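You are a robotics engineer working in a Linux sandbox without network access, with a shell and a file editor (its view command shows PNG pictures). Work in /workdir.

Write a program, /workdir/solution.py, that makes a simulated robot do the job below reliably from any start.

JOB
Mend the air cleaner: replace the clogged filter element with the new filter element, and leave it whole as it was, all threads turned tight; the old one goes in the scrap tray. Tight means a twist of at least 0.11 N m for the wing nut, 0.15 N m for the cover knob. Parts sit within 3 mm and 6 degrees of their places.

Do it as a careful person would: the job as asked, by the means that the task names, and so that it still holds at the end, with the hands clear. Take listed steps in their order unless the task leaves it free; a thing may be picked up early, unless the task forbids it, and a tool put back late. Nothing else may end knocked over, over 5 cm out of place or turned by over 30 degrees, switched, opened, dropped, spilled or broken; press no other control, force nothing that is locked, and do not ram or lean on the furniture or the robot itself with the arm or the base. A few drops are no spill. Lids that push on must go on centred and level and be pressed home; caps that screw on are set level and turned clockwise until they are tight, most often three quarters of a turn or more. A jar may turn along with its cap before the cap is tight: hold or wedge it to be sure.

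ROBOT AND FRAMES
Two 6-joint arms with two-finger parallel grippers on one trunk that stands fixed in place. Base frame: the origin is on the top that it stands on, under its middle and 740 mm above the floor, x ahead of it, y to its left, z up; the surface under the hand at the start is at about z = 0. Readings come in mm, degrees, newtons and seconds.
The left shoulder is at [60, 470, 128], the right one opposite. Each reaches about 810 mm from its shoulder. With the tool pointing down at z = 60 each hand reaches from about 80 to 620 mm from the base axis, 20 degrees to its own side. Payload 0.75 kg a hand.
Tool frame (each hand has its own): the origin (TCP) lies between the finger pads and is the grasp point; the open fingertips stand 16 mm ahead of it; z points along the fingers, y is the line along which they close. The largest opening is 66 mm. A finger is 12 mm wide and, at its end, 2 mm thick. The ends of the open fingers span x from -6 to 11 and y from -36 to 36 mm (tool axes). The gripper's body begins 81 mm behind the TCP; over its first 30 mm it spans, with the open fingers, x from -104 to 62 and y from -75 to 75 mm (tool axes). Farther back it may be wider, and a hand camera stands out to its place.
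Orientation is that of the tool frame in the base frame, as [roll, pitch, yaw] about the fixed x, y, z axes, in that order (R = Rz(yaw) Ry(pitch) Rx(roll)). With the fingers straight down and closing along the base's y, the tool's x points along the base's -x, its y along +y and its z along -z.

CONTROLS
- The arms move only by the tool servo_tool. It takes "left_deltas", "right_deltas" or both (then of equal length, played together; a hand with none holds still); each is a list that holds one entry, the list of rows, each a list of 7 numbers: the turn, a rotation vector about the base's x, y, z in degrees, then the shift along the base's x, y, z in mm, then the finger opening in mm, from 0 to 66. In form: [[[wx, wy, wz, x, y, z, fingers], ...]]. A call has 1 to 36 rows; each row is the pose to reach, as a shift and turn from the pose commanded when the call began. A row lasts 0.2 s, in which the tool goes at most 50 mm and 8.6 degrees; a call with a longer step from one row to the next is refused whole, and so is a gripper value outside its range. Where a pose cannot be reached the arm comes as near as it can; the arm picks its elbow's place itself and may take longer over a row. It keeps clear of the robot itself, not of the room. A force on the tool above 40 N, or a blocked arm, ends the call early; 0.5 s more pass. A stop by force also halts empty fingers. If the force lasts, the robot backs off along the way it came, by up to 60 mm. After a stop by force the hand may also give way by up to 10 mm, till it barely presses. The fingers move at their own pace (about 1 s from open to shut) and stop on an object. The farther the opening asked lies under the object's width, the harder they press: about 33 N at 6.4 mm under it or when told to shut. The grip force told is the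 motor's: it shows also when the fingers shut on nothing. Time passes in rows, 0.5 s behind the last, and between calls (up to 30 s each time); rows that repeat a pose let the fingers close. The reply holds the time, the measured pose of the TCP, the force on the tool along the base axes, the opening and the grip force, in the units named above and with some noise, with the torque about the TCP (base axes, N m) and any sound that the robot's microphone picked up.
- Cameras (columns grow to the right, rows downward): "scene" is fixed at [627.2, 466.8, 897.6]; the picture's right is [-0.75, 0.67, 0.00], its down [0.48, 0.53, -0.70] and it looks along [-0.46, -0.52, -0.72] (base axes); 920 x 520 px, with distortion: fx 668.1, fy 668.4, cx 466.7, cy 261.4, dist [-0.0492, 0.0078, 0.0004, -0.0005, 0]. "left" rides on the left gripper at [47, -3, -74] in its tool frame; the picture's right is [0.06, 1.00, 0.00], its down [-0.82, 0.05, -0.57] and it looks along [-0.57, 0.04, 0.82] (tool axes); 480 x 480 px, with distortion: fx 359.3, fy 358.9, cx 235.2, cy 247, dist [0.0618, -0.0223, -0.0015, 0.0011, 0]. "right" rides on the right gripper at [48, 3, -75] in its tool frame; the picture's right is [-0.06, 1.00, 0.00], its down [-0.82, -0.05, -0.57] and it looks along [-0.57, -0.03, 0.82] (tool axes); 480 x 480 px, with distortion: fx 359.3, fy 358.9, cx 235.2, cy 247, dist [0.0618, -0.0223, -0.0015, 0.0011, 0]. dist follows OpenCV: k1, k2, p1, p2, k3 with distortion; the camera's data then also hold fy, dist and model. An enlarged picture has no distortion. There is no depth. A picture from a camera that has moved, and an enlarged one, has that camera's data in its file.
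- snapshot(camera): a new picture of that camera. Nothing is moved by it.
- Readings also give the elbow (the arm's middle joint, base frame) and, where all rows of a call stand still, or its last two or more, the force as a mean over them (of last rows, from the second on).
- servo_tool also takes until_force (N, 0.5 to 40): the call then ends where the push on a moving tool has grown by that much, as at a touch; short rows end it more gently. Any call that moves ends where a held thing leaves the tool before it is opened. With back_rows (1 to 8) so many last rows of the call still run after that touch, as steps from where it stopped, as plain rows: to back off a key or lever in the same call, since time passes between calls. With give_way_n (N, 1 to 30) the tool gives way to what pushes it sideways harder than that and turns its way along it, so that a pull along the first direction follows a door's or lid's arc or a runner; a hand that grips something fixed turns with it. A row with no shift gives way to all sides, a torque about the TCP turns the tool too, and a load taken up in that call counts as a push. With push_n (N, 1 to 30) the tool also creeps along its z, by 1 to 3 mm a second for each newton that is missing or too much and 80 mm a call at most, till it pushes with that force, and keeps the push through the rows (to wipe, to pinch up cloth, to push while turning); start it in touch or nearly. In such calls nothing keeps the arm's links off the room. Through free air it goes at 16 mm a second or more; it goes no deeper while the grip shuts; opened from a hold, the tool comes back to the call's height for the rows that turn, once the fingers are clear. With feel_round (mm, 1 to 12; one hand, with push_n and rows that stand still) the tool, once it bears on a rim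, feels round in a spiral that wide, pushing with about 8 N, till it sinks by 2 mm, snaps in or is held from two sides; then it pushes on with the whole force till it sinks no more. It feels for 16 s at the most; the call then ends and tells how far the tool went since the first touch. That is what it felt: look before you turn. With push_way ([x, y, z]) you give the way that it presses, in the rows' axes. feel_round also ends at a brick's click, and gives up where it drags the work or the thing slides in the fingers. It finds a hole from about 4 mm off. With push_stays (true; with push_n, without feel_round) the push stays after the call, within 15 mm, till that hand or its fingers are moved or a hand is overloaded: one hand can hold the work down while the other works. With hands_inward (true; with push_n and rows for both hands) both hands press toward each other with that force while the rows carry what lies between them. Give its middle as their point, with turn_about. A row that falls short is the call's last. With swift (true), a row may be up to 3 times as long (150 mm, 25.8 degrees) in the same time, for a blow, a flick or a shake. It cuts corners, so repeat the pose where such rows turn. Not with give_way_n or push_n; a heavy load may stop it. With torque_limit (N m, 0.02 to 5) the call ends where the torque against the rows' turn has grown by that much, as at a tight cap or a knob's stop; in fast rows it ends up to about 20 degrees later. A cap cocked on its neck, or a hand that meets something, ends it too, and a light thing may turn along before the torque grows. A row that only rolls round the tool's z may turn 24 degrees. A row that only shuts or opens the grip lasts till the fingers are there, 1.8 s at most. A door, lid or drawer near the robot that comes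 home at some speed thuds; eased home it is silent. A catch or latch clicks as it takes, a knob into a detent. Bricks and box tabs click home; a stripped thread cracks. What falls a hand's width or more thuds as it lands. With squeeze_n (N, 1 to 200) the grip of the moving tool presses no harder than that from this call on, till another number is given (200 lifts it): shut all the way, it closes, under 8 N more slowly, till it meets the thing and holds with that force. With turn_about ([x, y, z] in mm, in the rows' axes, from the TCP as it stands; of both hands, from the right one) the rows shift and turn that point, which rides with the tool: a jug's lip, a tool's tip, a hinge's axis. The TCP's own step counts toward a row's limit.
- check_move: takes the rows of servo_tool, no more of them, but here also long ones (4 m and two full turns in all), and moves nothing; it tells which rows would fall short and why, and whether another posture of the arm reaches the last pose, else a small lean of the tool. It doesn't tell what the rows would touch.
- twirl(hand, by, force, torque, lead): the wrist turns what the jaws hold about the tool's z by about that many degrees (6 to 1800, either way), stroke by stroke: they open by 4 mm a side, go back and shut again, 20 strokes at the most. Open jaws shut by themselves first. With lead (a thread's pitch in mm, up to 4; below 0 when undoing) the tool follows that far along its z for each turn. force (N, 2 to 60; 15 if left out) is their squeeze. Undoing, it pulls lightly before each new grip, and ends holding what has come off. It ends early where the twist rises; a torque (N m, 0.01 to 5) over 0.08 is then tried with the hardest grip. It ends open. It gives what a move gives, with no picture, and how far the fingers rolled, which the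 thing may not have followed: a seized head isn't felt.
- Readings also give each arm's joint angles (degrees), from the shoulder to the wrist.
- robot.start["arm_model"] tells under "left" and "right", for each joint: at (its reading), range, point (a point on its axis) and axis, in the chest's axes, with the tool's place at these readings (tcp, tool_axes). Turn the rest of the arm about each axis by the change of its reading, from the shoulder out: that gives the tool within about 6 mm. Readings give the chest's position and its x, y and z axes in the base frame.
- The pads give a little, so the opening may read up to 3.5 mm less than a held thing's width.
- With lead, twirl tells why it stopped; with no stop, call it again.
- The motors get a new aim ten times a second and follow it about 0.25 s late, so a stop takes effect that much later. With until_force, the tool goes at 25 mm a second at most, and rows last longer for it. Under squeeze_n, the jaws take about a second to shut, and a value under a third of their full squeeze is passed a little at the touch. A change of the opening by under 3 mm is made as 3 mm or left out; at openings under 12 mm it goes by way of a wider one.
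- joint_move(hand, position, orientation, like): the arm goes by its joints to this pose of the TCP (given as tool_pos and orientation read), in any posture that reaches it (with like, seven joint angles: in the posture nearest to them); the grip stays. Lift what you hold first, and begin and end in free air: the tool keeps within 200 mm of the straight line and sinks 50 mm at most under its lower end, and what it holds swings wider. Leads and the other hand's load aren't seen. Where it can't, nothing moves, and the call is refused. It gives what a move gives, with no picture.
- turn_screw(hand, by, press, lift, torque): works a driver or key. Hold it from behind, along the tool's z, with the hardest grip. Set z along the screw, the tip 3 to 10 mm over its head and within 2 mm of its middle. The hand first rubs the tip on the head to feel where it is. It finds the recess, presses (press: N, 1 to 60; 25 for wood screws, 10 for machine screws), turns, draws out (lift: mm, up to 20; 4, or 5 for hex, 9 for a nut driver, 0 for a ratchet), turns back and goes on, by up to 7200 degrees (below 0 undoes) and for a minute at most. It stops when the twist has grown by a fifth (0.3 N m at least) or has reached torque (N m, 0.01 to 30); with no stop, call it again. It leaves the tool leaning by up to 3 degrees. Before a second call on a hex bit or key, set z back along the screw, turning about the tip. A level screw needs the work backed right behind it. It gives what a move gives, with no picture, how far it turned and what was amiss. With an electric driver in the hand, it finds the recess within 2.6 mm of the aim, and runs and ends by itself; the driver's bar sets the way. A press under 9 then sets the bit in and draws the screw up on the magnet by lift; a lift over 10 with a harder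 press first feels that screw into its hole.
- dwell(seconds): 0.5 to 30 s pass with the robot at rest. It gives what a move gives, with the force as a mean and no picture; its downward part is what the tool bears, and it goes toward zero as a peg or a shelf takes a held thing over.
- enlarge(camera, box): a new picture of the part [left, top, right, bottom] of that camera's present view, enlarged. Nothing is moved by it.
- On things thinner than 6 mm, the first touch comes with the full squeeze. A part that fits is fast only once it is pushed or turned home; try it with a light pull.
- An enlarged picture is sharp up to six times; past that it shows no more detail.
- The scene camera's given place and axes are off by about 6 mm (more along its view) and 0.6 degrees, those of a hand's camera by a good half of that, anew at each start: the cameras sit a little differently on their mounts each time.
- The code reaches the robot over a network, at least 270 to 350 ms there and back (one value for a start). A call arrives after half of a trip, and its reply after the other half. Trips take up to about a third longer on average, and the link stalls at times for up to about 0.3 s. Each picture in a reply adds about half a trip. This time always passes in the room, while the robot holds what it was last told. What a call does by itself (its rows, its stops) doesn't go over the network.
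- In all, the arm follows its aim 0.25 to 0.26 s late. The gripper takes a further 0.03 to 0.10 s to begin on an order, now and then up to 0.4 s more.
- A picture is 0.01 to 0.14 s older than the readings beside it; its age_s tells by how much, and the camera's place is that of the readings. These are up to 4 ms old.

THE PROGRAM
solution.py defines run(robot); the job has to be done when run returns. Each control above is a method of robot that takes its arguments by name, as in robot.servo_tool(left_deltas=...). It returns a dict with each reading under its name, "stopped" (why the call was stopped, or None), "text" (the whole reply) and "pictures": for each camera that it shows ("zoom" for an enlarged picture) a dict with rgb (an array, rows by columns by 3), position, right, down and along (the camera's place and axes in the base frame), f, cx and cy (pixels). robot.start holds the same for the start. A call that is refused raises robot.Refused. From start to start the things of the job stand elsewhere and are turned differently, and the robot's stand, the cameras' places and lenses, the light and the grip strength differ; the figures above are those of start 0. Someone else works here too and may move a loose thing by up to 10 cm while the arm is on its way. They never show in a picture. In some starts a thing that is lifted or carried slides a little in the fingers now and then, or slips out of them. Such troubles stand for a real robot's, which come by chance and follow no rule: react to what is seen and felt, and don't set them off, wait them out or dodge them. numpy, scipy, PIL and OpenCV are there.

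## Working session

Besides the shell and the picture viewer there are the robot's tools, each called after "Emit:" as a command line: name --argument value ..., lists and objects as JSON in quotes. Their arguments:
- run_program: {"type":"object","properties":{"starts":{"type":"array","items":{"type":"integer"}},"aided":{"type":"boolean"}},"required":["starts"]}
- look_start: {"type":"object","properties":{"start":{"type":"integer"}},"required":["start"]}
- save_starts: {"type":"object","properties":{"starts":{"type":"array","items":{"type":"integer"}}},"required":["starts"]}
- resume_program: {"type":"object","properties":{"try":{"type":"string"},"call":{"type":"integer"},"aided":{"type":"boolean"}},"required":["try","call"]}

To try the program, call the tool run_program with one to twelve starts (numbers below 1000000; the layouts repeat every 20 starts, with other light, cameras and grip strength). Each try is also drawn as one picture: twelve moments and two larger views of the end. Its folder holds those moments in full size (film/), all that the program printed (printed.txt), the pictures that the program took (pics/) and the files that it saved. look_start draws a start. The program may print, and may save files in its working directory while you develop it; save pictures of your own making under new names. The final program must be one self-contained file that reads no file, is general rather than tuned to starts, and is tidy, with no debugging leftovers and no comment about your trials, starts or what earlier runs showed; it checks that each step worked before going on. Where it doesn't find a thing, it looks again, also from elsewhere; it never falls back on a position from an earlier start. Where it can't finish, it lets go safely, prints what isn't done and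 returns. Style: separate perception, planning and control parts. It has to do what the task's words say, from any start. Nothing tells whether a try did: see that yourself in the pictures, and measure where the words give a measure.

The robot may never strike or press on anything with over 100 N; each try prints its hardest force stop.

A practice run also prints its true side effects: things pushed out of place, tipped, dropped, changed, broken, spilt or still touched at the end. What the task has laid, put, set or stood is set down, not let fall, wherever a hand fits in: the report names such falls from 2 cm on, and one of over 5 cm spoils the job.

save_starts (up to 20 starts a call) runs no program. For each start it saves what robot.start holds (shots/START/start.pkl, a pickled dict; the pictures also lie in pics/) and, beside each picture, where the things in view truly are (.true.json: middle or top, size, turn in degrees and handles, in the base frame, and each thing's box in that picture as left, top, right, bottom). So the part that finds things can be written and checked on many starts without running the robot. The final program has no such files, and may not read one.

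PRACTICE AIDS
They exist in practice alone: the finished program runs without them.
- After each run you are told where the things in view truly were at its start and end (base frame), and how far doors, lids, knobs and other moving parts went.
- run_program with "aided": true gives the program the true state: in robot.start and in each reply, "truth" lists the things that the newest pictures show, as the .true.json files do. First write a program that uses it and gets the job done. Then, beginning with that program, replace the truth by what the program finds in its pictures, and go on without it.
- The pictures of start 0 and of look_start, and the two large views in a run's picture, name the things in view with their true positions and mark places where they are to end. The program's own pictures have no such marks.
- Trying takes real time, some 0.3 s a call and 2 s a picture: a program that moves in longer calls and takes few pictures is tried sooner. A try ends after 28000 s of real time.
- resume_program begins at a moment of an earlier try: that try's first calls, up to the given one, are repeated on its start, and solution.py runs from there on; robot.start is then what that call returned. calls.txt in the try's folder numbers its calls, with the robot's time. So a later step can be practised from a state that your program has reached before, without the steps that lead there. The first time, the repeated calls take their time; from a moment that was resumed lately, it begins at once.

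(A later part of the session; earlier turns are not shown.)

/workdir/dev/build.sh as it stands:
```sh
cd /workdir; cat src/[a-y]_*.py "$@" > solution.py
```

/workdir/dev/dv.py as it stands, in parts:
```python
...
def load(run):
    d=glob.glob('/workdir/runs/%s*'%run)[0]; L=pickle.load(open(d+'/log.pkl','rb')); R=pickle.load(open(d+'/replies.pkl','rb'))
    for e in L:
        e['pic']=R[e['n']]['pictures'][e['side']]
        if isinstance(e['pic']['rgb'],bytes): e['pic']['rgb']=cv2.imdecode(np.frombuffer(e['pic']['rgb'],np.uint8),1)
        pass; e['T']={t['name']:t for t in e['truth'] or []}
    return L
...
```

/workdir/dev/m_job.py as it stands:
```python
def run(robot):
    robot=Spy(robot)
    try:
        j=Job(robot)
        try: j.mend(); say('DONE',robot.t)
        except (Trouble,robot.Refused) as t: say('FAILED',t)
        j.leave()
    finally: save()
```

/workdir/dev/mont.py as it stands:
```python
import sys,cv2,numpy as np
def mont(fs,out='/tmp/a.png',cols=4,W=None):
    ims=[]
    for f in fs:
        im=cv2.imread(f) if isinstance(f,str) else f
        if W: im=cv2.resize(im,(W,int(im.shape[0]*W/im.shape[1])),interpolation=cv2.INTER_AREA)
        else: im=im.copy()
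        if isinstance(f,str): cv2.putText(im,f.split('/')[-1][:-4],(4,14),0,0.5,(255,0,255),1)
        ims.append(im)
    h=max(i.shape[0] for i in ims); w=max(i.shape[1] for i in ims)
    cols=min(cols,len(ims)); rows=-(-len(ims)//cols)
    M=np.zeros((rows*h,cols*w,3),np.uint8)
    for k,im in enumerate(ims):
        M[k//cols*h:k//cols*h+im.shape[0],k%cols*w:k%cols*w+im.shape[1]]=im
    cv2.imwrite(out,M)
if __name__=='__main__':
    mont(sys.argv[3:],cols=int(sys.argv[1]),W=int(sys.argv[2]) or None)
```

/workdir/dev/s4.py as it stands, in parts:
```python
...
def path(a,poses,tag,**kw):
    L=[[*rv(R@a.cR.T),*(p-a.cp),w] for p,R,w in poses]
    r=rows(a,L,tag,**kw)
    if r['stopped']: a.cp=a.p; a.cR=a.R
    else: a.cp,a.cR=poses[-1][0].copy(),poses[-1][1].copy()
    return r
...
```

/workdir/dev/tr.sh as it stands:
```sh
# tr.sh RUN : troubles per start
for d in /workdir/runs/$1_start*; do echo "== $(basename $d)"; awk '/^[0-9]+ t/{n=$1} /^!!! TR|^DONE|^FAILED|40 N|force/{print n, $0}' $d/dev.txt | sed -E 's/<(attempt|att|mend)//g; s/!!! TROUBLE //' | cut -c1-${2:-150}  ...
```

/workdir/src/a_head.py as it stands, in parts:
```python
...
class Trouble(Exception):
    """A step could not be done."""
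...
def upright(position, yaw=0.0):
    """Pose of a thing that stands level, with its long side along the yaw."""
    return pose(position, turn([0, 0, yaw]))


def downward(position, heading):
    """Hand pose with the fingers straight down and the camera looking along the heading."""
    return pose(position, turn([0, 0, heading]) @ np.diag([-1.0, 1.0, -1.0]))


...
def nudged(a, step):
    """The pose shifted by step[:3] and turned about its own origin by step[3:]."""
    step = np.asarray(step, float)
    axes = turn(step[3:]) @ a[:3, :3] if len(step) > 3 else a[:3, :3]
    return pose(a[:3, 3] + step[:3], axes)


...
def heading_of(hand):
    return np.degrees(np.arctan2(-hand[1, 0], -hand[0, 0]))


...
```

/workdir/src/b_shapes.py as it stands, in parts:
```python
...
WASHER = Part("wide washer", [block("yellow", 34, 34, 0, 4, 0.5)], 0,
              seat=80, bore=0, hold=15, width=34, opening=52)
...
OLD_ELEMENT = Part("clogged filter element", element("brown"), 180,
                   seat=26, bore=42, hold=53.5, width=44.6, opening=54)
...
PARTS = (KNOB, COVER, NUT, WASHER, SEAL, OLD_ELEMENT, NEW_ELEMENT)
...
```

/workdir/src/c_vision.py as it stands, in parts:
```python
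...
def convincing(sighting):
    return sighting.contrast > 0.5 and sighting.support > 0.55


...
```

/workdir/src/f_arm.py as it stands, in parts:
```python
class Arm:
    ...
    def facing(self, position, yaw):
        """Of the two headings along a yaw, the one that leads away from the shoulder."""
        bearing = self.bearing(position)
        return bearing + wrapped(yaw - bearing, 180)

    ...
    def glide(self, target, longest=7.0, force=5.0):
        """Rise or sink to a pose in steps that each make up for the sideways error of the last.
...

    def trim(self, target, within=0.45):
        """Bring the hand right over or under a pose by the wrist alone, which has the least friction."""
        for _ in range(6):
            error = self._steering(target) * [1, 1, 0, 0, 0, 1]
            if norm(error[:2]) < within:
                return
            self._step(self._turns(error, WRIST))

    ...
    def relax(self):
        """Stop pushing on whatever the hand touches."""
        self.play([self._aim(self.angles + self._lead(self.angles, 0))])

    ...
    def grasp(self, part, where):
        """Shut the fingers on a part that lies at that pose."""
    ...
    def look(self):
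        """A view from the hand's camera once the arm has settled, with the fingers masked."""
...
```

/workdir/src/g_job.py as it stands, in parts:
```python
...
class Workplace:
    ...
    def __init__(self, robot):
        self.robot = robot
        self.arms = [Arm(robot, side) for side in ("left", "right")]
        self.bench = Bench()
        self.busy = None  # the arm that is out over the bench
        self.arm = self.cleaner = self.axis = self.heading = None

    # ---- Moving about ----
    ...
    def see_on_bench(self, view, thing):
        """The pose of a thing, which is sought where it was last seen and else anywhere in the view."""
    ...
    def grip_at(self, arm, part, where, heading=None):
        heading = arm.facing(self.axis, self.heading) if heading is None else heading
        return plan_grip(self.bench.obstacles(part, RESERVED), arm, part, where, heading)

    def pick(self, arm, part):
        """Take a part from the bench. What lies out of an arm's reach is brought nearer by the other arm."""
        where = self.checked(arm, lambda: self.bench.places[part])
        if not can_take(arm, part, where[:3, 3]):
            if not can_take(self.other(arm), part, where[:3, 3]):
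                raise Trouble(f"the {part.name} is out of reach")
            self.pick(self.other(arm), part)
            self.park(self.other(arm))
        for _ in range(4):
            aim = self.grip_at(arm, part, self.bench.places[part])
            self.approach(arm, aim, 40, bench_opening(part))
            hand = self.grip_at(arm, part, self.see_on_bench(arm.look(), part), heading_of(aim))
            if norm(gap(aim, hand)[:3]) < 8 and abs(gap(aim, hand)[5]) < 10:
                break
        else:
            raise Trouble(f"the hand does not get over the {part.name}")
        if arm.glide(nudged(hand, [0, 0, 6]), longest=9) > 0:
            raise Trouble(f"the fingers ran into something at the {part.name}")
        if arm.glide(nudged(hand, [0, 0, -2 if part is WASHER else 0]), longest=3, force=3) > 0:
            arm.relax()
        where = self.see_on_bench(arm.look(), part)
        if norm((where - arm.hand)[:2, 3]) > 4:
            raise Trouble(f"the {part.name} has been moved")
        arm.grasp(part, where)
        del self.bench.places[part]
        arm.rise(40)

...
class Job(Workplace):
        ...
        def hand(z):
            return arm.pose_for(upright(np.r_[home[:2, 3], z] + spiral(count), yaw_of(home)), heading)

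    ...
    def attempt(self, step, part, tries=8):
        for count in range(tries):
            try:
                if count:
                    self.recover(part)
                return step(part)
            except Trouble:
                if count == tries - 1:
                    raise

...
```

View /tmp/a.png

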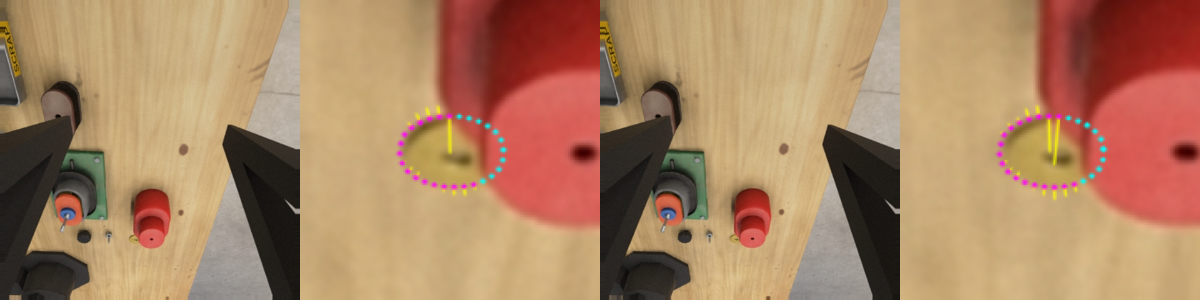

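```bash
cd /workdir; for d in runs/03[678]_start*; do echo -n "$(basename $d): "; grep "SEE foam sleeve" $d/dev.txt | awk '{printf "%s/%s ",$5,$6}'; echo; done
```

```text
036_start10: c0.75/s0.86 c0.75/s0.85 c0.76/s0.85 c0.73/s0.85 c0.73/s0.84 c0.75/s0.84 c0.75/s0.85 c0.76/s0.85 c0.75/s0.85 c0.73/s0.86 
036_start11: c0.79/s0.86 
036_start12: c0.76/s0.87 c0.76/s0.87 c0.75/s0.87 c0.77/s0.87 c0.77/s0.87 
036_start17: c0.80/s0.83 c0.79/s0.83 
036_start18: c0.79/s0.94 c0.80/s0.83 c0.81/s0.88 c0.79/s0.83 c0.80/s0.97 c0.80/s0.90 c0.80/s0.89 c0.81/s0.89 c0.80/s0.87 
036_start19: c0.68/s0.87 c0.68/s0.86 c0.64/s0.86 c0.64/s0.86 c0.68/s0.84 c0.63/s0.86 c0.68/s0.86 
036_start4: c0.78/s0.87 
036_start6: c0.77/s0.89 c0.76/s0.91 
037_start0: c0.83/s0.92 
037_start1: c0.80/s0.87 
037_start10: c0.77/s0.84 
037_start12: c0.75/s0.86 
037_start18: c0.81/s0.82 c0.81/s0.79 
037_start19: c0.68/s0.86 
037_start3: c0.80/s0.93 c0.83/s0.95 c0.80/s0.91 
037_start6: c0.78/s0.85 
038_start102: c0.82/s0.90 c0.81/s0.85 
038_start104: c0.82/s0.84 
038_start105: c0.81/s0.88 
038_start107: c0.74/s0.86 
038_start108: c0.74/s0.87 
038_start109: c0.80/s0.87 
038_start111: c0.81/s0.93 
038_start113: c0.80/s0.86 c0.78/s0.87 
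038_start114: c0.81/s0.93 
038_start115: c0.76/s0.89 c0.75/s0.88 
038_start116: c0.81/s0.90 
038_start117: c0.79/s0.85 
```

```bash
cd /workdir/dev; cat > /tmp/e.py <<'EOF'
import sys; sys.path.insert(0,'/workdir/dev')
from dv import *
from collections import defaultdict
TH={t.name:t for t in PARTS}; D=defaultdict(list)
for d in sorted(glob.glob('/workdir/runs/03[5-8]_start*')):
    for e in pickle.load(open(d+'/log.pkl','rb')):
        if e['by'].startswith('pick') and e['seen']:
            name,g,P,cs,a,k=e['seen'][-1]; o=(e['hand']-P)[:3,3]-[0,0,TH[name].hold]
            if o[2]<15 and min(cs)>.5: D[name].append(o@upright([0,0,0],heading_of(e['hand']))[:3,:3])
for k,v in D.items(): v=np.array(v); print('%-24s'%k,len(v),'along',np.percentile(v[:,0],[0,50,100]),'across',np.percentile(v[:,1],[0,50,100]),'z',np.percentile(v[:,2],[0,5,50,95,100]))
EOF
python /tmp/e.py
```

```text
new filter element       42 along [-1.72 -0.08  2.28] across [-1.37 -0.    1.74] z [-1.47 -0.94  0.14  0.75  1.27]
sealing washer           32 along [-1.45  0.54  3.48] across [-1.53  0.07  1.33] z [-2.29 -2.1  -0.83 -0.02  0.18]
wide washer              32 along [-0.7   1.09  2.34] across [-1.7   0.11  2.3 ] z [-0.09  0.12  0.7   1.39  2.19]
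wing nut                 32 along [-1.07  0.48  2.24] across [-1.18  0.16  1.26] z [-2.5  -2.33 -0.89  0.16  0.88]
cover                    31 along [-3.09 -1.11  0.53] across [-1.59  0.06  0.93] z [-1.8  -1.06  0.2   0.96  1.3 ]
cover knob               31 along [-1.73  0.3   2.45] across [-1.19 -0.08  1.25] z [-2.66 -2.34 -0.92  0.02  0.22]
clogged filter element   37 along [-7.26 -0.92  0.89] across [-2.85  0.06  2.72] z [-4.88 -4.11 -0.52  1.26  9.57]
```

```bash
cd /workdir; python - <<'EOF'
p='src/g_job.py'; s=open(p).read()
old=s[s.index("        if arm.glide(nudged(hand, [0, 0, 6]), longest=9) > 0:"):s.index("        arm.grasp(part, where)\n        del self.bench")]
new='''        if arm.glide(nudged(hand, [0, 0, 6]), longest=9) > 0:
            raise Trouble(f"the fingers ran into something at the {part.name}")
        arm.settle(nudged(hand, [0, 0, -2 if part is WASHER else 0]), 6 if part is OLD_ELEMENT else 3)
        where = self.see_on_bench(arm.look(), part)
        ahead, aside, below = (where - arm.hand)[:3, 3] @ downward(self.axis, heading_of(arm.hand))[:3, :3]
        if abs(ahead) > (10 if part is OLD_ELEMENT else 4) or abs(aside) > 4 or below > part.hold + 4:
            raise Trouble(f"the fingers are not around the {part.name}")
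'''
s=s.replace(old,new)
s=s.replace('''        heading = arm.facing(self.axis, self.heading) if heading is None else heading
        return plan_grip''','''        if heading is None:
            heading = arm.facing(self.axis, self.heading) + (part.period < 180) * (0, 45, -45)[self.setbacks % 3]
        return plan_grip''')
s=s.replace('''        self.arm = self.cleaner = self.axis = self.heading = None
''','''        self.setbacks = 0  # in the present step; after each, a round part is taken from another side
        self.arm = self.cleaner = self.axis = self.heading = None
''')
s=s.replace('''        for count in range(tries):
            try:
                if count:
''','''        for count in range(tries):
            self.setbacks = count
            try:
                if count:
''')
open(p,'w').write(s)
p='src/f_arm.py'; s=open(p).read()
s=s.replace('''    def trim(self, target, within=0.45):''','''    def settle(self, target, depth):
        """Glide the last few mm to a pose, ending no more than depth under it, or to a touch."""
        for _ in range(3):
            if -depth < self.hand[2, 3] - target[2, 3] < 0.7:
                return
            if self.glide(target, longest=3, force=3) > 0:
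                return self.relax()

    def trim(self, target, within=0.45):''')
open(p,'w').write(s)
p='src/c_vision.py'; s=open(p).read()
s=s.replace('''    return sighting.contrast > 0.5 and sighting.support > 0.55''','''    return sighting.support > (0.55 if sighting.contrast > 0.5 else 0.75)''')
open(p,'w').write(s)
EOF
grep -n "def pick" -A32 src/g_job.py
```

```text
198:    def pick(self, arm, part):
199-        """Take a part from the bench. What lies out of an arm's reach is brought nearer by the other arm."""
200-        where = self.checked(arm, lambda: self.bench.places[part])
201-        if not can_take(arm, part, where[:3, 3]):
202-            if not can_take(self.other(arm), part, where[:3, 3]):
203-                raise Trouble(f"the {part.name} is out of reach")
204-            self.pick(self.other(arm), part)
205-            self.park(self.other(arm))
206-        for _ in range(4):
207-            aim = self.grip_at(arm, part, self.bench.places[part])
208-            self.approach(arm, aim, 40, bench_opening(part))
209-            hand = self.grip_at(arm, part, self.see_on_bench(arm.look(), part), heading_of(aim))
210-            if norm(gap(aim, hand)[:3]) < 8 and abs(gap(aim, hand)[5]) < 10:
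211-                break
212-        else:
213-            raise Trouble(f"the hand does not get over the {part.name}")
214-        if arm.glide(nudged(hand, [0, 0, 6]), longest=9) > 0:
215-            raise Trouble(f"the fingers ran into something at the {part.name}")
216-        arm.settle(nudged(hand, [0, 0, -2 if part is WASHER else 0]), 6 if part is OLD_ELEMENT else 3)
217-        where = self.see_on_bench(arm.look(), part)
218-        ahead, aside, below = (where - arm.hand)[:3, 3] @ downward(self.axis, heading_of(arm.hand))[:3, :3]
219-        if abs(ahead) > (10 if part is OLD_ELEMENT else 4) or abs(aside) > 4 or below > part.hold + 4:
220-            raise Trouble(f"the fingers are not around the {part.name}")
221-        arm.grasp(part, where)
222-        del self.bench.places[part]
223-        arm.rise(40)
224-
225-    def set_down(self, arm, where):
226-        """Stand the held part at a place and let go of it."""
227-        part = arm.part
228-        heading = heading_of(self.grip_at(arm, part, where))
229-        self.approach(arm, arm.pose_for(where, heading), 20)
230-        lies_well = self.see_held(arm)
```

```bash
cd /workdir; grep -h "SEE" runs/03[5-8]_start*/dev.txt | awk '{for(i=1;i<=NF;i++) if($i ~ /^c-?[0-9]\.[0-9][0-9]$/){c=substr($i,2)+0; s=substr($(i+1),2)+0; if(c<=0.5 && s>0.75) print}}' | cut -c1-170 | sort | uniq -c | head -20; sh dev/build.sh dev/hook.py dev/m_job.py; python -c "import solution"; rm -f dev.txt; cp -r src old/src_039
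```

```text
      1 SEE wide washer see_on_bench<pick c0.34 s0.76 v1.00 [ 329.6 -289.4 -0.7] moved [ 5.4 5.4 -0.7 0. 0. 0.7] ERR [ 2.8 -0.4 -0.7] yaw 0.0 tilt 0.0/0
      1 SEE wide washer see_on_bench<pick c0.35 s0.78 v1.00 [ 329.5 -289.5 -1. ] moved [ 3.4 4.6 -0.9 0. 0. 0.8] ERR [ 2.8 -0.5 -1. ] yaw 0.0 tilt 0.0/0
      1 SEE wide washer see_on_bench<pick c0.35 s0.78 v1.00 [ 329.8 -289.6 -0.6] moved [ 5.7 4.7 -0.7 0. 0. 0.3] ERR [ 3.1 -0.6 -0.6] yaw 0.0 tilt 0.0/0
      1 SEE wide washer see_on_bench<pick c0.35 s0.78 v1.00 [ 329.9 -289.4 -0.9] moved [ 5.7 3.1 -0.9 0. 0. -0.7] ERR [ 3.1 -0.4 -0.9] yaw 0.0 tilt 0.0/0
      1 SEE wide washer see_on_bench<pick c0.36 s0.77 v1.00 [ 329.9 -289.3 -0.7] moved [ 3.9 3.9 -0.7 0. 0. 0.6] ERR [ 3.2 -0.3 -0.7] yaw 0.0 tilt 0.0/0
      1 SEE wide washer see_on_bench<pick c0.37 s0.78 v1.00 [ 329.8 -289.3 -0.8] moved [ 4.2 4.3 -0.7 0. 0. -0.7] ERR [ 3. -0.3 -0.8] yaw 0.0 tilt 0.0/0
      1 SEE wide washer see_on_bench<pick c0.47 s0.88 v1.00 [ 329.8 -289.1 -1. ] moved [ 0.1 0.3 -0.2 0. 0. -0.3] ERR [ 3.1 -0.1 -1. ] yaw 0.0 tilt 0.0/0
```

Emit:
run_program --starts '[114,116,200,201,203,206,210,211,212,216,218,219]' --aided true

```text
start 114: the program ran to its end; ended at 1879 s after 1251 calls; force stops 0; side effects: none; picture: runs/039_start114/film.png
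truly, at the start (base frame, mm): new filter element middle [61.0, -198.0, 23.0], turned 92.0 degrees; air cleaner cover middle [170.0, -120.0, 68.0], turned 90.0 degrees; cover knob middle [170.0, -120.0, 121.0], turned 90.0 degrees
truly, at the end (base frame, mm): air cleaner cover middle [170.0, -120.0, 68.0], turned 89.0 degrees; cover knob middle [170.0, -120.0, 121.0], turned -113.0 degrees; clogged filter element middle [46.0, 154.0, 27.0], turned 90.0 degrees; scrap top [50.0, 150.0, 4.0], turned 90.0 degrees; scrap tray middle [50.0, 150.0, 15.0], turned 90.0 degrees

start 116: the program ran to its end; ended at 1707 s after 1177 calls; force stops 0; side effects: none; picture: runs/039_start116/film.png
truly, at the start (base frame, mm): new filter element middle [295.0, -177.0, 23.0], turned 80.0 degrees; air cleaner cover middle [220.0, -20.0, 68.0], turned 90.0 degrees; cover knob middle [220.0, -20.0, 121.0], turned 90.0 degrees; scrap top [100.0, 250.0, 4.0], turned 90.0 degrees; scrap tray middle [100.0, 250.0, 15.0], turned 90.0 degrees
truly, at the end (base frame, mm): air cleaner cover middle [220.0, -21.0, 68.0], turned 90.0 degrees; cover knob middle [220.0, -20.0, 121.0], turned -115.0 degrees; clogged filter element middle [97.0, 253.0, 27.0], turned 90.0 degrees; scrap top [100.0, 250.0, 4.0], turned 90.0 degrees; scrap tray middle [100.0, 250.0, 15.0], turned 90.0 degrees

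start 200: the program ran to its end; ended at 1782 s after 1248 calls; force stops 0; side effects: none; picture: runs/039_start200/film.png
truly, at the start (base frame, mm): new filter element middle [122.0, -273.0, 23.0], turned 36.0 degrees; air cleaner cover middle [170.0, -70.0, 68.0], turned 90.0 degrees; cover knob middle [170.0, -70.0, 121.0], turned 90.0 degrees; scrap top [50.0, 200.0, 4.0], turned 90.0 degrees
truly, at the end (base frame, mm): air cleaner cover middle [170.0, -70.0, 68.0], turned 90.0 degrees; cover knob middle [170.0, -70.0, 121.0], turned -111.0 degrees; clogged filter element middle [48.0, 199.0, 27.0], turned 90.0 degrees; scrap top [50.0, 200.0, 4.0], turned 90.0 degrees; scrap tray middle [50.0, 200.0, 15.0], turned 90.0 degrees

start 201: the program ran to its end; ended at 1862 s after 1296 calls; force stops 0; side effects: none; picture: runs/039_start201/film.png
truly, at the start (base frame, mm): new filter element middle [119.0, -272.0, 23.0], turned 6.0 degrees; air cleaner cover middle [220.0, -120.0, 68.0], turned 90.0 degrees; cover knob middle [220.0, -120.0, 121.0], turned 90.0 degrees; scrap top [100.0, 150.0, 4.0], turned 90.0 degrees
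truly, at the end (base frame, mm): air cleaner cover middle [220.0, -119.0, 68.0], turned 90.0 degrees; cover knob middle [220.0, -120.0, 121.0], turned -119.0 degrees; clogged filter element middle [101.0, 149.0, 27.0], turned 91.0 degrees; scrap top [100.0, 150.0, 4.0], turned 90.0 degrees; scrap tray middle [100.0, 150.0, 15.0], turned 90.0 degrees

start 203: the program ran to its end; ended at 1822 s after 1207 calls; force stops 0; side effects: none; picture: runs/039_start203/film.png
truly, at the start (base frame, mm): new filter element middle [213.0, 212.0, 23.0], turned -123.0 degrees; air cleaner cover middle [180.0, 20.0, 68.0], turned -90.0 degrees; cover knob middle [180.0, 20.0, 121.0], turned -90.0 degrees; scrap top [300.0, -250.0, 4.0], turned -90.0 degrees; scrap tray middle [300.0, -250.0, 15.0], turned -90.0 degrees; leaflet middle [503.0, 149.0, 133.0], turned -108.0 degrees
truly, at the end (base frame, mm): air cleaner cover middle [180.0, 20.0, 68.0], turned -90.0 degrees; cover knob middle [180.0, 20.0, 121.0], turned -90.0 degrees; clogged filter element middle [299.0, -251.0, 27.0], turned -90.0 degrees; scrap top [300.0, -250.0, 4.0], turned -90.0 degrees; scrap tray middle [300.0, -250.0, 15.0], turned -90.0 degrees; leaflet middle [503.0, 149.0, 133.0], turned -108.0 degrees

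start 206: the program ran to its end; ended at 2482 s after 1625 calls; force stops 0; side effects: ac old was dropped, not set down; picture: runs/039_start206/film.png
truly, at the start (base frame, mm): new filter element middle [338.0, 220.0, 23.0], turned 36.0 degrees; air cleaner cover middle [230.0, 70.0, 68.0], turned -90.0 degrees; cover knob middle [230.0, 70.0, 121.0], turned -90.0 degrees; scrap top [350.0, -200.0, 4.0], turned -90.0 degrees; scrap tray middle [350.0, -200.0, 15.0], turned -90.0 degrees; leaflet middle [522.0, 190.0, 133.0], turned -90.0 degrees
truly, at the end (base frame, mm): air cleaner cover middle [230.0, 69.0, 68.0], turned -91.0 degrees; cover knob middle [230.0, 70.0, 121.0], turned -62.0 degrees; clogged filter element middle [339.0, 18.0, 23.0], turned -101.0 degrees; scrap top [350.0, -200.0, 4.0], turned -90.0 degrees; scrap tray middle [350.0, -200.0, 15.0], turned -90.0 degrees; leaflet middle [522.0, 190.0, 133.0], turned -90.0 degrees

start 210: the program ran to its end; ended at 1870 s after 1245 calls; force stops 0; side effects: none; picture: runs/039_start210/film.png
truly, at the start (base frame, mm): new filter element middle [345.0, 239.0, 23.0], turned 151.0 degrees; air cleaner cover middle [230.0, 70.0, 68.0], turned -90.0 degrees; cover knob middle [230.0, 70.0, 121.0], turned -90.0 degrees; scrap top [350.0, -200.0, 4.0], turned -90.0 degrees; scrap tray middle [350.0, -200.0, 15.0], turned -90.0 degrees; leaflet middle [598.0, 67.0, 133.0], turned -82.0 degrees
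truly, at the end (base frame, mm): air cleaner cover middle [230.0, 71.0, 68.0], turned -91.0 degrees; cover knob middle [230.0, 70.0, 121.0], turned -95.0 degrees; clogged filter element middle [348.0, -201.0, 27.0], turned -90.0 degrees; scrap top [350.0, -200.0, 4.0], turned -90.0 degrees; scrap tray middle [350.0, -200.0, 15.0], turned -90.0 degrees

start 211: the program ran to its end; ended at 908 s after 579 calls; force stops 0; side effects: none; picture: runs/039_start211/film.png
truly, at the start (base frame, mm): new filter element middle [64.0, -262.0, 23.0], turned 171.0 degrees; air cleaner cover middle [220.0, -20.0, 68.0], turned 90.0 degrees; cover knob middle [220.0, -20.0, 121.0], turned 90.0 degrees; scrap top [100.0, 250.0, 4.0], turned 90.0 degrees; scrap tray middle [100.0, 250.0, 15.0], turned 90.0 degrees
truly, at the end (base frame, mm): new filter element middle [64.0, -262.0, 23.0], turned 171.0 degrees; air cleaner cover middle [224.0, -16.0, 76.0], turned 99.0 degrees; cover knob middle [224.0, -180.0, 11.0], turned -112.0 degrees; scrap tray middle [100.0, 250.0, 15.0], turned 90.0 degrees

start 212: the program ran to its end; ended at 1729 s after 1229 calls; force stops 0; side effects: none; picture: runs/039_start212/film.png
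truly, at the start (base frame, mm): new filter element middle [229.0, 246.0, 23.0], turned 56.0 degrees; air cleaner cover middle [230.0, 70.0, 68.0], turned -90.0 degrees; cover knob middle [230.0, 70.0, 121.0], turned -90.0 degrees; scrap top [350.0, -200.0, 4.0], turned -90.0 degrees; scrap tray middle [350.0, -200.0, 15.0], turned -90.0 degrees; leaflet middle [561.0, -10.0, 133.0], turned -87.0 degrees
truly, at the end (base frame, mm): air cleaner cover middle [230.0, 69.0, 68.0], turned -90.0 degrees; cover knob middle [230.0, 70.0, 121.0], turned -92.0 degrees; clogged filter element middle [348.0, -202.0, 27.0], turned -90.0 degrees; scrap top [350.0, -200.0, 4.0], turned -90.0 degrees; scrap tray middle [350.0, -200.0, 15.0], turned -90.0 degrees

start 216: the program ran to its end; ended at 1652 s after 1156 calls; force stops 0; side effects: none; picture: runs/039_start216/film.png
truly, at the start (base frame, mm): new filter element middle [295.0, -177.0, 23.0], turned 80.0 degrees; air cleaner cover middle [220.0, -20.0, 68.0], turned 90.0 degrees; cover knob middle [220.0, -20.0, 121.0], turned 90.0 degrees; scrap top [100.0, 250.0, 4.0], turned 90.0 degrees; scrap tray middle [100.0, 250.0, 15.0], turned 90.0 degrees
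truly, at the end (base frame, mm): air cleaner cover middle [220.0, -19.0, 68.0], turned 89.0 degrees; cover knob middle [220.0, -20.0, 121.0], turned -114.0 degrees; clogged filter element middle [101.0, 248.0, 27.0], turned 90.0 degrees; scrap top [100.0, 250.0, 4.0], turned 90.0 degrees; scrap tray middle [100.0, 250.0, 15.0], turned 90.0 degrees

start 218: the program ran to its end; ended at 1955 s after 1277 calls; force stops 0; side effects: none; picture: runs/039_start218/film.png
truly, at the start (base frame, mm): new filter element middle [328.0, 159.0, 23.0], turned 93.0 degrees; air cleaner cover middle [180.0, 120.0, 68.0], turned -90.0 degrees; cover knob middle [180.0, 120.0, 121.0], turned -90.0 degrees; scrap top [300.0, -150.0, 4.0], turned -90.0 degrees; leaflet middle [551.0, 183.0, 133.0], turned -90.0 degrees; scrap tray middle [300.0, -150.0, 15.0], turned -90.0 degrees
truly, at the end (base frame, mm): air cleaner cover middle [181.0, 120.0, 68.0], turned -90.0 degrees; cover knob middle [180.0, 120.0, 121.0], turned -89.0 degrees; clogged filter element middle [301.0, -149.0, 27.0], turned -90.0 degrees; scrap top [300.0, -150.0, 4.0], turned -90.0 degrees; scrap tray middle [300.0, -150.0, 15.0], turned -90.0 degrees; leaflet middle [551.0, 183.0, 133.0], turned -90.0 degrees

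start 219: the program ran to its end; ended at 1883 s after 1344 calls; force stops 0; side effects: none; picture: runs/039_start219/film.png
truly, at the start (base frame, mm): new filter element middle [359.0, 153.0, 23.0], turned -64.0 degrees; air cleaner cover middle [230.0, 70.0, 68.0], turned -90.0 degrees; cover knob middle [230.0, 70.0, 121.0], turned -90.0 degrees; scrap top [350.0, -200.0, 4.0], turned -90.0 degrees; scrap tray middle [350.0, -200.0, 15.0], turned -90.0 degrees; leaflet middle [603.0, 168.0, 133.0], turned -85.0 degrees
truly, at the end (base frame, mm): air cleaner cover middle [230.0, 70.0, 68.0], turned -90.0 degrees; cover knob middle [230.0, 70.0, 121.0], turned -97.0 degrees; clogged filter element middle [350.0, -201.0, 27.0], turned -89.0 degrees; scrap top [350.0, -200.0, 4.0], turned -90.0 degrees; scrap tray middle [350.0, -200.0, 15.0], turned -90.0 degrees
```

```bash
cd /workdir; sh dev/tr.sh 039 170; grep -n "=== STEP" runs/039_start211/dev.txt runs/039_start206/dev.txt | cut -c1-120
```

```text
== 039_start114
1164 play<play<rise<pick the clogged filter element left the fingers
1247 DONE 1874.0
== 039_start116
1173 DONE 1702.9
== 039_start200
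1244 DONE 1777.5
== 039_start201
1292 DONE 1857.4
== 039_start203
1203 DONE 1818.2
== 039_start206
588 play<play<travel<fly the clogged filter element left the fingers
636 recover the clogged filter element is nowhere to be seen
1126 see_on_bench<pick<install the cover knob is not where it was
1341 see_on_bench<pick<pick<scrap the clogged filter element is not where it was
1381 recover the clogged filter element is nowhere to be seen
1421 recover the clogged filter element is nowhere to be seen
1461 recover the clogged filter element is nowhere to be seen
1501 recover the clogged filter element is nowhere to be seen
1541 recover the clogged filter element is nowhere to be seen
1581 recover the clogged filter element is nowhere to be seen
1621 recover the clogged filter element is nowhere to be seen
1621 FAILED the clogged filter element is nowhere to be seen
== 039_start210
615 see_on_bench<pick<install the new filter element is not where it was
1241 DONE 1865.6
== 039_start211
245 play<play<travel<fly the cover left the fingers
293 recover the cover is nowhere to be seen
341 recover the cover is nowhere to be seen
387 recover the cover is nowhere to be seen
435 recover the cover is nowhere to be seen
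481 recover the cover is nowhere to be seen
529 recover the cover is nowhere to be seen
575 recover the cover is nowhere to be seen
575 FAILED the cover is nowhere to be seen
== 039_start212
1225 DONE 1725.4
== 039_start216
1152 DONE 1648.1
== 039_start218
628 see_on_bench<pick<install the new filter element is not where it was
1273 DONE 1950.6
== 039_start219
1340 DONE 1878.7
runs/039_start211/dev.txt:54:=== STEP remove cover knob call 69 t 108.5
runs/039_start211/dev.txt:193:=== STEP remove cover call 211 t 323.8
runs/039_start206/dev.txt:61:=== STEP remove cover knob call 69 t 111.3
runs/039_start206/dev.txt:193:=== STEP remove cover call 204 t 324.0
runs/039_start206/dev.txt:237:=== STEP remove wing nut call 252 t 390.1
runs/039_start206/dev.txt:438:=== STEP remove wide washer call 469 t 701.4
runs/039_start206/dev.txt:473:=== STEP remove sealing washer call 508 t 753.9
runs/039_start206/dev.txt:515:=== STEP remove clogged filter element call 552 t 820.2
runs/039_start206/dev.txt:673:=== STEP install new filter element call 683 t 1040.8
runs/039_start206/dev.txt:755:=== STEP install sealing washer call 765 t 1141.7
runs/039_start206/dev.txt:806:=== STEP install wide washer call 817 t 1206.8
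runs/039_start206/dev.txt:861:=== STEP install wing nut call 873 t 1273.9
runs/039_start206/dev.txt:1050:=== STEP install cover call 1075 t 1596.0
runs/039_start206/dev.txt:1095:=== STEP install cover knob call 1119 t 1649.8
runs/039_start206/dev.txt:1272:=== STEP scrap clogged filter element call 1320 t 1978.5
```

```bash
cd /workdir; awk '/^[0-9]+ t/{n=$1} n>=225 && n<=256' runs/039_start211/dev.txt | cut -c1-200; echo; awk '/^[0-9]+ t/{n=$1} n>=572 && n<=596' runs/039_start206/dev.txt | cut -c1-200; echo;  awk '/^[0-9]+ t/{n=$1} n>=1158 && n<=1170' runs/039_start114/dev.txt | cut -c1-200; sed -n '244,248p' runs/039_start211/calls.txt
```

```text
225 t346 r glide<grasp_on_stud<remove [218.9 -10.4 107.7] h89 tl0.3 lag [-0.3 -0.1 -0.1] F [0 2 3] Tz 0.02 w 65.9  
226 t347 r glide<grasp_on_stud<remove [218.8 -10.4 105.8] h89 tl0.3 lag [-0.4 0.1 -0.3] F [0 2 4] Tz -0.03 w 65.9  
227 t348 r glide<grasp_on_stud<remove [219.2 -9.9 104.1] h89 tl0.3 lag [-0.5 0.2 -0.3] F [0 2 3] Tz 0.03 w 65.9  
228 t349 r relax<grasp_on_stud<remove [219.1 -9.9 103.9] h89 tl0.3 lag [-1.2 -0.4 -0.1] F [-1 -3 -2] Tz 0.04 w 65.9  
SEE cover sight_on_stud<see_on_stud c0.96 s0.81 v0.60 [219.3 -9.7 25.2] moved [ 0.5 0.1 -0.8 -0. -0. 0.2] ERR [ 0.5 0.1 -0.8] yaw 0.2 tilt 0.0/0
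231 t353 r grip<grasp<grasp_on_stud [219. -9.8 104.3] h89 tl0.2 lag [-1.2 -0.3 -0.2] F [-1 -3 0] Tz 0.02 w 51.1  
232 t354 r glide<lift_off<remove [219.5 -8.9 111.1] h89 tl0.3 lag [-2.3 -0.4 -0. ] F [ 1 3 -7] Tz 0.03 w 51.1  
233 t355 r glide<lift_off<remove [218.5 -9.6 120.3] h89 tl0.2 lag [-2. -0.8 0.1] F [ 1 3 -6] Tz 0.04 w 51.1  
234 t356 r glide<lift_off<remove [218.8 -9.8 127.6] h89 tl0.2 lag [-2. -0.8 0.1] F [ 1 3 -7] Tz -0.02 w 51.1  
235 t357 r glide<lift_off<remove [218.8 -9.6 135. ] h89 tl0.1 lag [-2.1 -0.6 0. ] F [ 1 3 -6] Tz -0.04 w 51.1  
236 t358 r glide<lift_off<remove [219.1 -9.9 142.3] h89 tl0.2 lag [-2.1 -0.7 0. ] F [ 2 3 -6] Tz 0.02 w 51.1  
237 t359 r glide<lift_off<remove [219. -10. 149.4] h89 tl0.2 lag [-2.1 -0.8 0.1] F [ 2 3 -7] Tz -0.04 w 51.1  
238 t360 r glide<lift_off<remove [219. -9.8 157.1] h89 tl0.2 lag [-2.1 -0.7 0.1] F [ 1 3 -5] Tz -0.01 w 51.1  
239 t361 r glide<lift_off<remove [218.9 -10.2 164.2] h89 tl0.2 lag [-2. -0.9 0.2] F [ 1 2 -6] Tz -0.01 w 51.1  
240 t362 r glide<lift_off<remove [218.6 -9.8 172.2] h90 tl0.2 lag [-2. -0.6 -0.1] F [ 0 1 -6] Tz 0.0 w 51.1  
241 t363 r glide<lift_off<remove [218.9 -9.7 179.6] h89 tl0.2 lag [-2. -0.5 -0.1] F [ 1 2 -6] Tz 0.02 w 51.1  
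242 t364 r glide<lift_off<remove [219.1 -10. 187.4] h89 tl0.3 lag [-2. -0.4 -0.2] F [ 0 0 -7] Tz 0.02 w 51.1  
243 t365 r glide<lift_off<remove [218.6 -9.6 195.1] h90 tl0.4 lag [-2. -0.4 -0.2] F [ 0 -1 -5] Tz 0.0 w 51.1  
244 t366 r glide<lift_off<remove [219.1 -9.7 202.3] h89 tl0.6 lag [-2. -0.2 -0.3] F [ 2 3 -4] Tz 0.02 w 51.1  
245 t367 r glide<lift_off<remove [219.3 -9.8 207. ] h89 tl0.8 lag [-2. -0.2 -0.4] F [-1 -1 -6] Tz 0.03 w 51.1  
!!! TROUBLE play<play<travel<fly the cover left the fingers
247 t375 r relax<release<free_hand [278.5 -64.1 219. ] h89 tl0.7 lag [-1.1 -0.4 0.2] F [3 7 2] Tz -0.02 w 0.0  
248 t376 r grip<release<free_hand [278.6 -63.9 219.2] h89 tl0.9 lag [-1. -0.4 0.3] F [ 0 1 -3] Tz 0.04 w 16.0  
249 t378 r travel<fly<view_from [218.3 -9.5 143.8] h89 tl1.1 lag [ 0.5 -0.5 0.4] F [0 2 3] Tz 0.0 w 65.5  
250 t379 r ANCHOR moved [-0. -0.1 -5.9 -0.7 0.2 -0. ] adrift False lag [-0.08 -0.14 -0.57 0.12 0.44 -0.07]
SEE cover sight_on_stud<seek_on_stud c0.76 s0.51 v0.74 [225.8 -4.2 32.7] moved [ 7. 5.6 6.7 0.3 -0.3 -1.2] ERR [ 2.7 1.5 -1.3] yaw -10.2 tilt 0.4/12
SEE cover sight_on_stud<seek_on_stud c0.76 s0.51 v0.74 [225.8 -4.2 32.7] moved [ 7. 5.6 6.7 0.3 -0.3 -1.2] ERR [ 2.7 1.5 -1.3] yaw -10.2 tilt 0.4/12
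SEE cover sight_on_stud<seek_on_stud c0.85 s0.40 v0.73 [222.5 -5.3 34.5] moved [ 3.7 4.5 2.5 -0.1 -0. 8.1] ERR [-0.4 0.6 0.5] yaw -0.9 tilt 0.1/12
SEE cover sight_on_stud<seek_on_stud c0.87 s0.39 v0.73 [222.7 -5.7 35.4] moved [ 3.9 4.1 -2.6 -0. -0. 8. ] ERR [-0.2 0.1 1.4] yaw -1.0 tilt 0.0/12
253 t383 r travel<fly<view_from [218.7 -10.3 139.1] h49 tl0.1 lag [-0.2 -0.2 -0.1] F [0 2 4] Tz 0.02 w 65.5  
SEE cover sight_on_stud<seek_on_stud c0.66 s0.33 v0.76 [226.9 -6.5 30.1] moved [ 8.2 3.2 4.1 0.1 0.1 -2.5] ERR [ 4.2 -0.8 -3.9] yaw -11.5 tilt 0.2/12
SEE cover sight_on_stud<seek_on_stud c0.66 s0.33 v0.76 [226.9 -6.5 30.1] moved [ 8.2 3.2 4.1 0.1 0.1 -2.5] ERR [ 4.2 -0.8 -3.9] yaw -11.5 tilt 0.2/12
SEE cover sight_on_stud<seek_on_stud c0.81 s0.34 v0.71 [221.2 -5.9 36.6] moved [ 2.4 3.9 4.6 -0. 0.1 5.2] ERR [-1.6 -0.1 2.6] yaw -3.8 tilt 0.1/12
SEE cover sight_on_stud<seek_on_stud c0.83 s0.35 v0.72 [220.9 -5.9 37.5] moved [ 2.2 3.8 -0.5 0. 0. 4.2] ERR [-1.9 -0.2 3.5] yaw -4.8 tilt 0.1/12
256 t387 r travel<fly<view_from [ 246.5 -122.4 220. ] h60 tl0.5 lag [-1.2 -0.6 0.7] F [ 6 10 2] Tz -0.01 w 65.5  

574 t856 l grip<grasp<grasp_on_stud [231.1 75.3 77.3] h-90 tl0.2 lag [-1.1 -0.4 0.1] F [ 1 -3 -1] Tz 0.01 w 44.5  
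575 t857 l glide<lift_off<remove [231. 75.8 83.4] h-90 tl0.1 lag [-2. -0.8 0.1] F [ 3 -6 -7] Tz 0.03 w 44.5  
576 t858 l glide<lift_off<remove [230.9 75.6 90.7] h-90 tl0.5 lag [-1.6 -1.3 0.7] F [ 1 -3 -6] Tz -0.03 w 44.5  
577 t859 l glide<lift_off<remove [230.6 75. 99.2] h-90 tl0.4 lag [-1.8 -1. 0.4] F [ 1 -2 -7] Tz -0.08 w 44.5  
578 t860 l glide<lift_off<remove [230.6 75.2 106.2] h-90 tl0.1 lag [-2. -0.8 0.1] F [ 1 -3 -6] Tz 0.02 w 44.5  
579 t861 l glide<lift_off<remove [230.7 75.2 113.9] h-90 tl0.1 lag [-1.9 -0.7 0.1] F [ 2 -3 -6] Tz 0.02 w 44.5  
580 t862 l glide<lift_off<remove [230.9 74.7 122.1] h-90 tl0.2 lag [-2. -0.5 -0. ] F [ 1 -2 -6] Tz -0.01 w 44.5  
581 t863 l glide<lift_off<remove [231.6 75.9 129.3] h-90 tl0.6 lag [-1.8 -1. 0.4] F [ 1 -2 -6] Tz -0.03 w 44.5  
582 t864 l glide<lift_off<remove [231.1 75.3 137.6] h-90 tl0.4 lag [-1.8 -0.8 0.2] F [ 0 -2 -6] Tz -0.01 w 44.5  
583 t865 l glide<lift_off<remove [230.3 76.1 145. ] h-90 tl0.3 lag [-1.7 -1.1 0.3] F [ 1 -2 -7] Tz -0.01 w 44.5  
584 t866 l glide<lift_off<remove [231.2 75.4 151.7] h-90 tl0.7 lag [-1.7 -1. 0.3] F [ 1 -3 -6] Tz -0.04 w 44.5  
585 t867 l glide<lift_off<remove [230.8 75.6 158.2] h-90 tl0.7 lag [-1.7 -1. 0.3] F [ 1 -2 -6] Tz -0.02 w 44.5  
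586 t868 l glide<lift_off<remove [230.7 75.2 164.9] h-90 tl0.7 lag [-1.7 -1. 0.3] F [ 2 -3 -6] Tz -0.01 w 44.5  
587 t870 l glide<lift_off<remove [230.8 75.7 171. ] h-90 tl0.7 lag [-1.7 -1.1 0.4] F [ 1 -2 -7] Tz -0.02 w 44.5  
588 t871 l glide<lift_off<remove [230.6 76.1 177.1] h-90 tl1.0 lag [-1.6 -1.4 0.5] F [ 1 -3 -6] Tz -0.06 w 44.5  
!!! TROUBLE play<play<travel<fly the clogged filter element left the fingers
590 t877 l relax<release<free_hand [315.8 25.1 192.6] h-90 tl0.5 lag [-1.3 -0.3 0.2] F [ 6 -12 2] Tz 0.02 w 0.0  
591 t878 l grip<release<free_hand [315.7 25.4 193. ] h-90 tl0.4 lag [-1.4 -0.2 -0. ] F [ 0 -1 -4] Tz -0.02 w 16.0  
592 t880 l travel<fly<view_from [231.3 74.6 135.8] h-90 tl0.9 lag [ 0.7 -0.2 -0.2] F [ 0 -1 4] Tz 0.01 w 66.0  
593 t881 l ANCHOR moved [-0.1 -0.1 -7.4 0.7 0.3 -0.1] adrift False lag [-0.02 -0.1 -0.46 0.1 0.11 -0.07]
SEE clogged filter element sight_on_stud<seek_on_stud c0.10 s0.00 v0.00 [231.6 73.7 26. ] moved [0. 0. 0. 0. 0. 0.] 
SEE clogged filter element sight_on_stud<seek_on_stud c0.10 s0.00 v0.00 [231.6 73.7 26. ] moved [0. 0. 0. 0. 0. 0.] 
SEE clogged filter element sight_on_stud<seek_on_stud c0.09 s0.00 v0.00 [231.6 73.7 32. ] moved [0. 0. 0. 0. 0. 0.] 
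SEE clogged filter element sight_on_stud<seek_on_stud c0.08 s0.00 v0.00 [231.6 73.7 38. ] moved [0. 0. 0. 0. 0. 0.] 
SEE clogged filter element sight_on_stud<seek_on_stud c0.07 s0.00 v0.00 [231.6 73.7 44. ] moved [0. 0. 0. 0. 0. 0.] 
SEE clogged filter element sight_on_stud<seek_on_stud c0.07 s0.00 v0.00 [231.6 73.7 50. ] moved [0. 0. 0. 0. 0. 0.] 
SEE clogged filter element sight_on_stud<seek_on_stud c0.06 s0.00 v0.00 [231.6 73.7 56. ] moved [0. 0. 0. 0. 0. 0.] 
SEE clogged filter element sight_on_stud<seek_on_stud c0.04 s0.00 v0.00 [231.6 73.7 62. ] moved [0. 0. 0. 0. 0. 0.] 
SEE clogged filter element sight_on_stud<seek_on_stud c0.04 s0.00 v0.00 [231.6 73.7 68. ] moved [0. 0. 0. 0. 0. 0.] 
SEE clogged filter element sight_on_stud<seek_on_stud c0.03 s0.00 v0.00 [231.6 73.7 74. ] moved [0. 0. 0. 0. 0. 0.] 
596 t886 l travel<fly<view_from [230.7 73.6 130.1] h-50 tl0.3 lag [-0. -0.2 -0. ] F [ 0 -1 4] Tz 0.02 w 66.0  
SEE clogged filter element sight_on_stud<seek_on_stud c0.06 s0.00 v0.00 [231.6 73.7 26. ] moved [0. 0. 0. 0. 0. 0.] 
SEE clogged filter element sight_on_stud<seek_on_stud c0.06 s0.00 v0.00 [231.6 73.7 26. ] moved [0. 0. 0. 0. 0. 0.] 
SEE clogged filter element sight_on_stud<seek_on_stud c0.06 s0.00 v0.00 [231.6 73.7 32. ] moved [0. 0. 0. 0. 0. 0.] 
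SEE clogged filter element sight_on_stud<seek_on_stud c0.06 s0.00 v0.00 [231.6 73.7 38. ] moved [0. 0. 0. 0. 0. 0.] 
SEE clogged filter element sight_on_stud<seek_on_stud c0.05 s0.00 v0.00 [231.6 73.7 44. ] moved [0. 0. 0. 0. 0. 0.] 
SEE clogged filter element sight_on_stud<seek_on_stud c0.04 s0.00 v0.00 [231.6 73.7 50. ] moved [0. 0. 0. 0. 0. 0.] 
SEE clogged filter element sight_on_stud<seek_on_stud c0.04 s0.00 v0.00 [231.6 73.7 56. ] moved [0. 0. 0. 0. 0. 0.] 
SEE clogged filter element sight_on_stud<seek_on_stud c0.03 s0.00 v0.00 [231.6 73.7 62. ] moved [0. 0. 0. 0. 0. 0.] 
SEE clogged filter element sight_on_stud<seek_on_stud c-0.02 s0.00 v0.00 [231.6 73.7 68. ] moved [0. 0. 0. 0. 0. 0.] 
SEE clogged filter element sight_on_stud<seek_on_stud c-0.08 s0.00 v0.00 [231.6 73.7 74. ] moved [0. 0. 0. 0. 0. 0.] 

1158 t1735 l glide<pick<scrap [200.1 70.6 58.7] h-90 tl0.6 lag [-0.1 -0.1 -0.3] F [ 0 -3 5] Tz -0.03 w 66.0  
1159 t1736 l glide<settle<pick [200.1 69.8 56.9] h-90 tl0.6 lag [-0. -0.1 -0.2] F [ 0 -1 4] Tz -0.03 w 66.0  
1160 t1737 l glide<settle<pick [200.6 70.4 55.3] h-90 tl0.8 lag [ 0. -0.3 0. ] F [ 1 -1 3] Tz 0.01 w 66.0  
1161 t1738 l glide<settle<pick [200.4 70.3 52.1] h-90 tl0.9 lag [-0.2 -0.1 -0.2] F [0 0 3] Tz 0.02 w 66.0  
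SEE clogged filter element see_on_bench<pick c0.96 s0.90 v1.00 [200.8 69.5 -1.3] moved [ 0.4 -0.3 -1.3 -0.1 0. 0.1] ERR [ 1.9 -1.5 -1.3] yaw 0.1 tilt 0.1/0
1164 t1742 l grip<grasp<pick [200.4 70. 51.8] h-90 tl0.9 lag [-0.3 -0.1 -0. ] F [ 2 -3 7] Tz -0.01 w 44.4  
!!! TROUBLE play<play<rise<pick the clogged filter element left the fingers
1166 t1746 l relax<release<free_hand [200.4 70.1 93.6] h-90 tl1.1 lag [-1. -0.4 -0.2] F [ 1 -1 -4] Tz -0.01 w 0.0  
1167 t1747 l grip<release<free_hand [200.4 69.9 94.1] h-90 tl1.1 lag [-1. -0.3 -0.3] F [ 0 -2 -3] Tz 0.0 w 16.0  
1168 t1751 l travel<fly<withdraw [237.7 390.6 297.8] h-45 tl0.9 lag [-0.6 0.2 -0.1] F [ 1 -1 -6] Tz 0.03 w 16.0  
1169 t1752 l ANCHOR moved [-0.6 0.7 -0.3 -0. 0.1 -0. ] adrift False lag [-0.28 -0.48 0.04 0.05 -0.21 -0.18]
1170 t1755 r travel<fly<view_from [ 197.9 -111.6 129.6] h90 tl0.4 lag [-0.1 -0.1 0. ] F [1 1 4] Tz -0.02 w 65.8  
SEE clogged filter element sight_on_stud<seek_on_stud c0.04 s0.00 v0.00 [ 197.8 -111.9 26. ] moved [0. 0. 0. 0. 0. 0.] 
SEE clogged filter element sight_on_stud<seek_on_stud c0.04 s0.00 v0.00 [ 197.8 -111.9 26. ] moved [0. 0. 0. 0. 0. 0.] 
SEE clogged filter element sight_on_stud<seek_on_stud c0.04 s0.00 v0.00 [ 197.8 -111.9 32. ] moved [0. 0. 0. 0. 0. 0.] 
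SEE clogged filter element sight_on_stud<seek_on_stud c0.04 s0.00 v0.00 [ 197.8 -111.9 38. ] moved [0. 0. 0. 0. 0. 0.] 
SEE clogged filter element sight_on_stud<seek_on_stud c0.03 s0.00 v0.00 [ 197.8 -111.9 44. ] moved [0. 0. 0. 0. 0. 0.] 
SEE clogged filter element sight_on_stud<seek_on_stud c0.08 s0.00 v0.00 [ 197.8 -111.9 50. ] moved [0. 0. 0. 0. 0. 0.] 
SEE clogged filter element sight_on_stud<seek_on_stud c0.09 s0.00 v0.00 [ 197.8 -111.9 56. ] moved [0. 0. 0. 0. 0. 0.] 
SEE clogged filter element sight_on_stud<seek_on_stud c0.08 s0.00 v0.00 [ 197.8 -111.9 62. ] moved [0. 0. 0. 0. 0. 0.] 
SEE clogged filter element sight_on_stud<seek_on_stud c0.07 s0.00 v0.00 [ 197.8 -111.9 68. ] moved [0. 0. 0. 0. 0. 0.] 
SEE clogged filter element sight_on_stud<seek_on_stud c0.06 s0.00 v0.00 [ 197.8 -111.9 74. ] moved [0. 0. 0. 0. 0. 0.] 
244 366.4 s servo_tool
245 367.4 s servo_tool
246 373.8 s servo_tool
247 374.8 s servo_tool
248 376.1 s servo_tool
```

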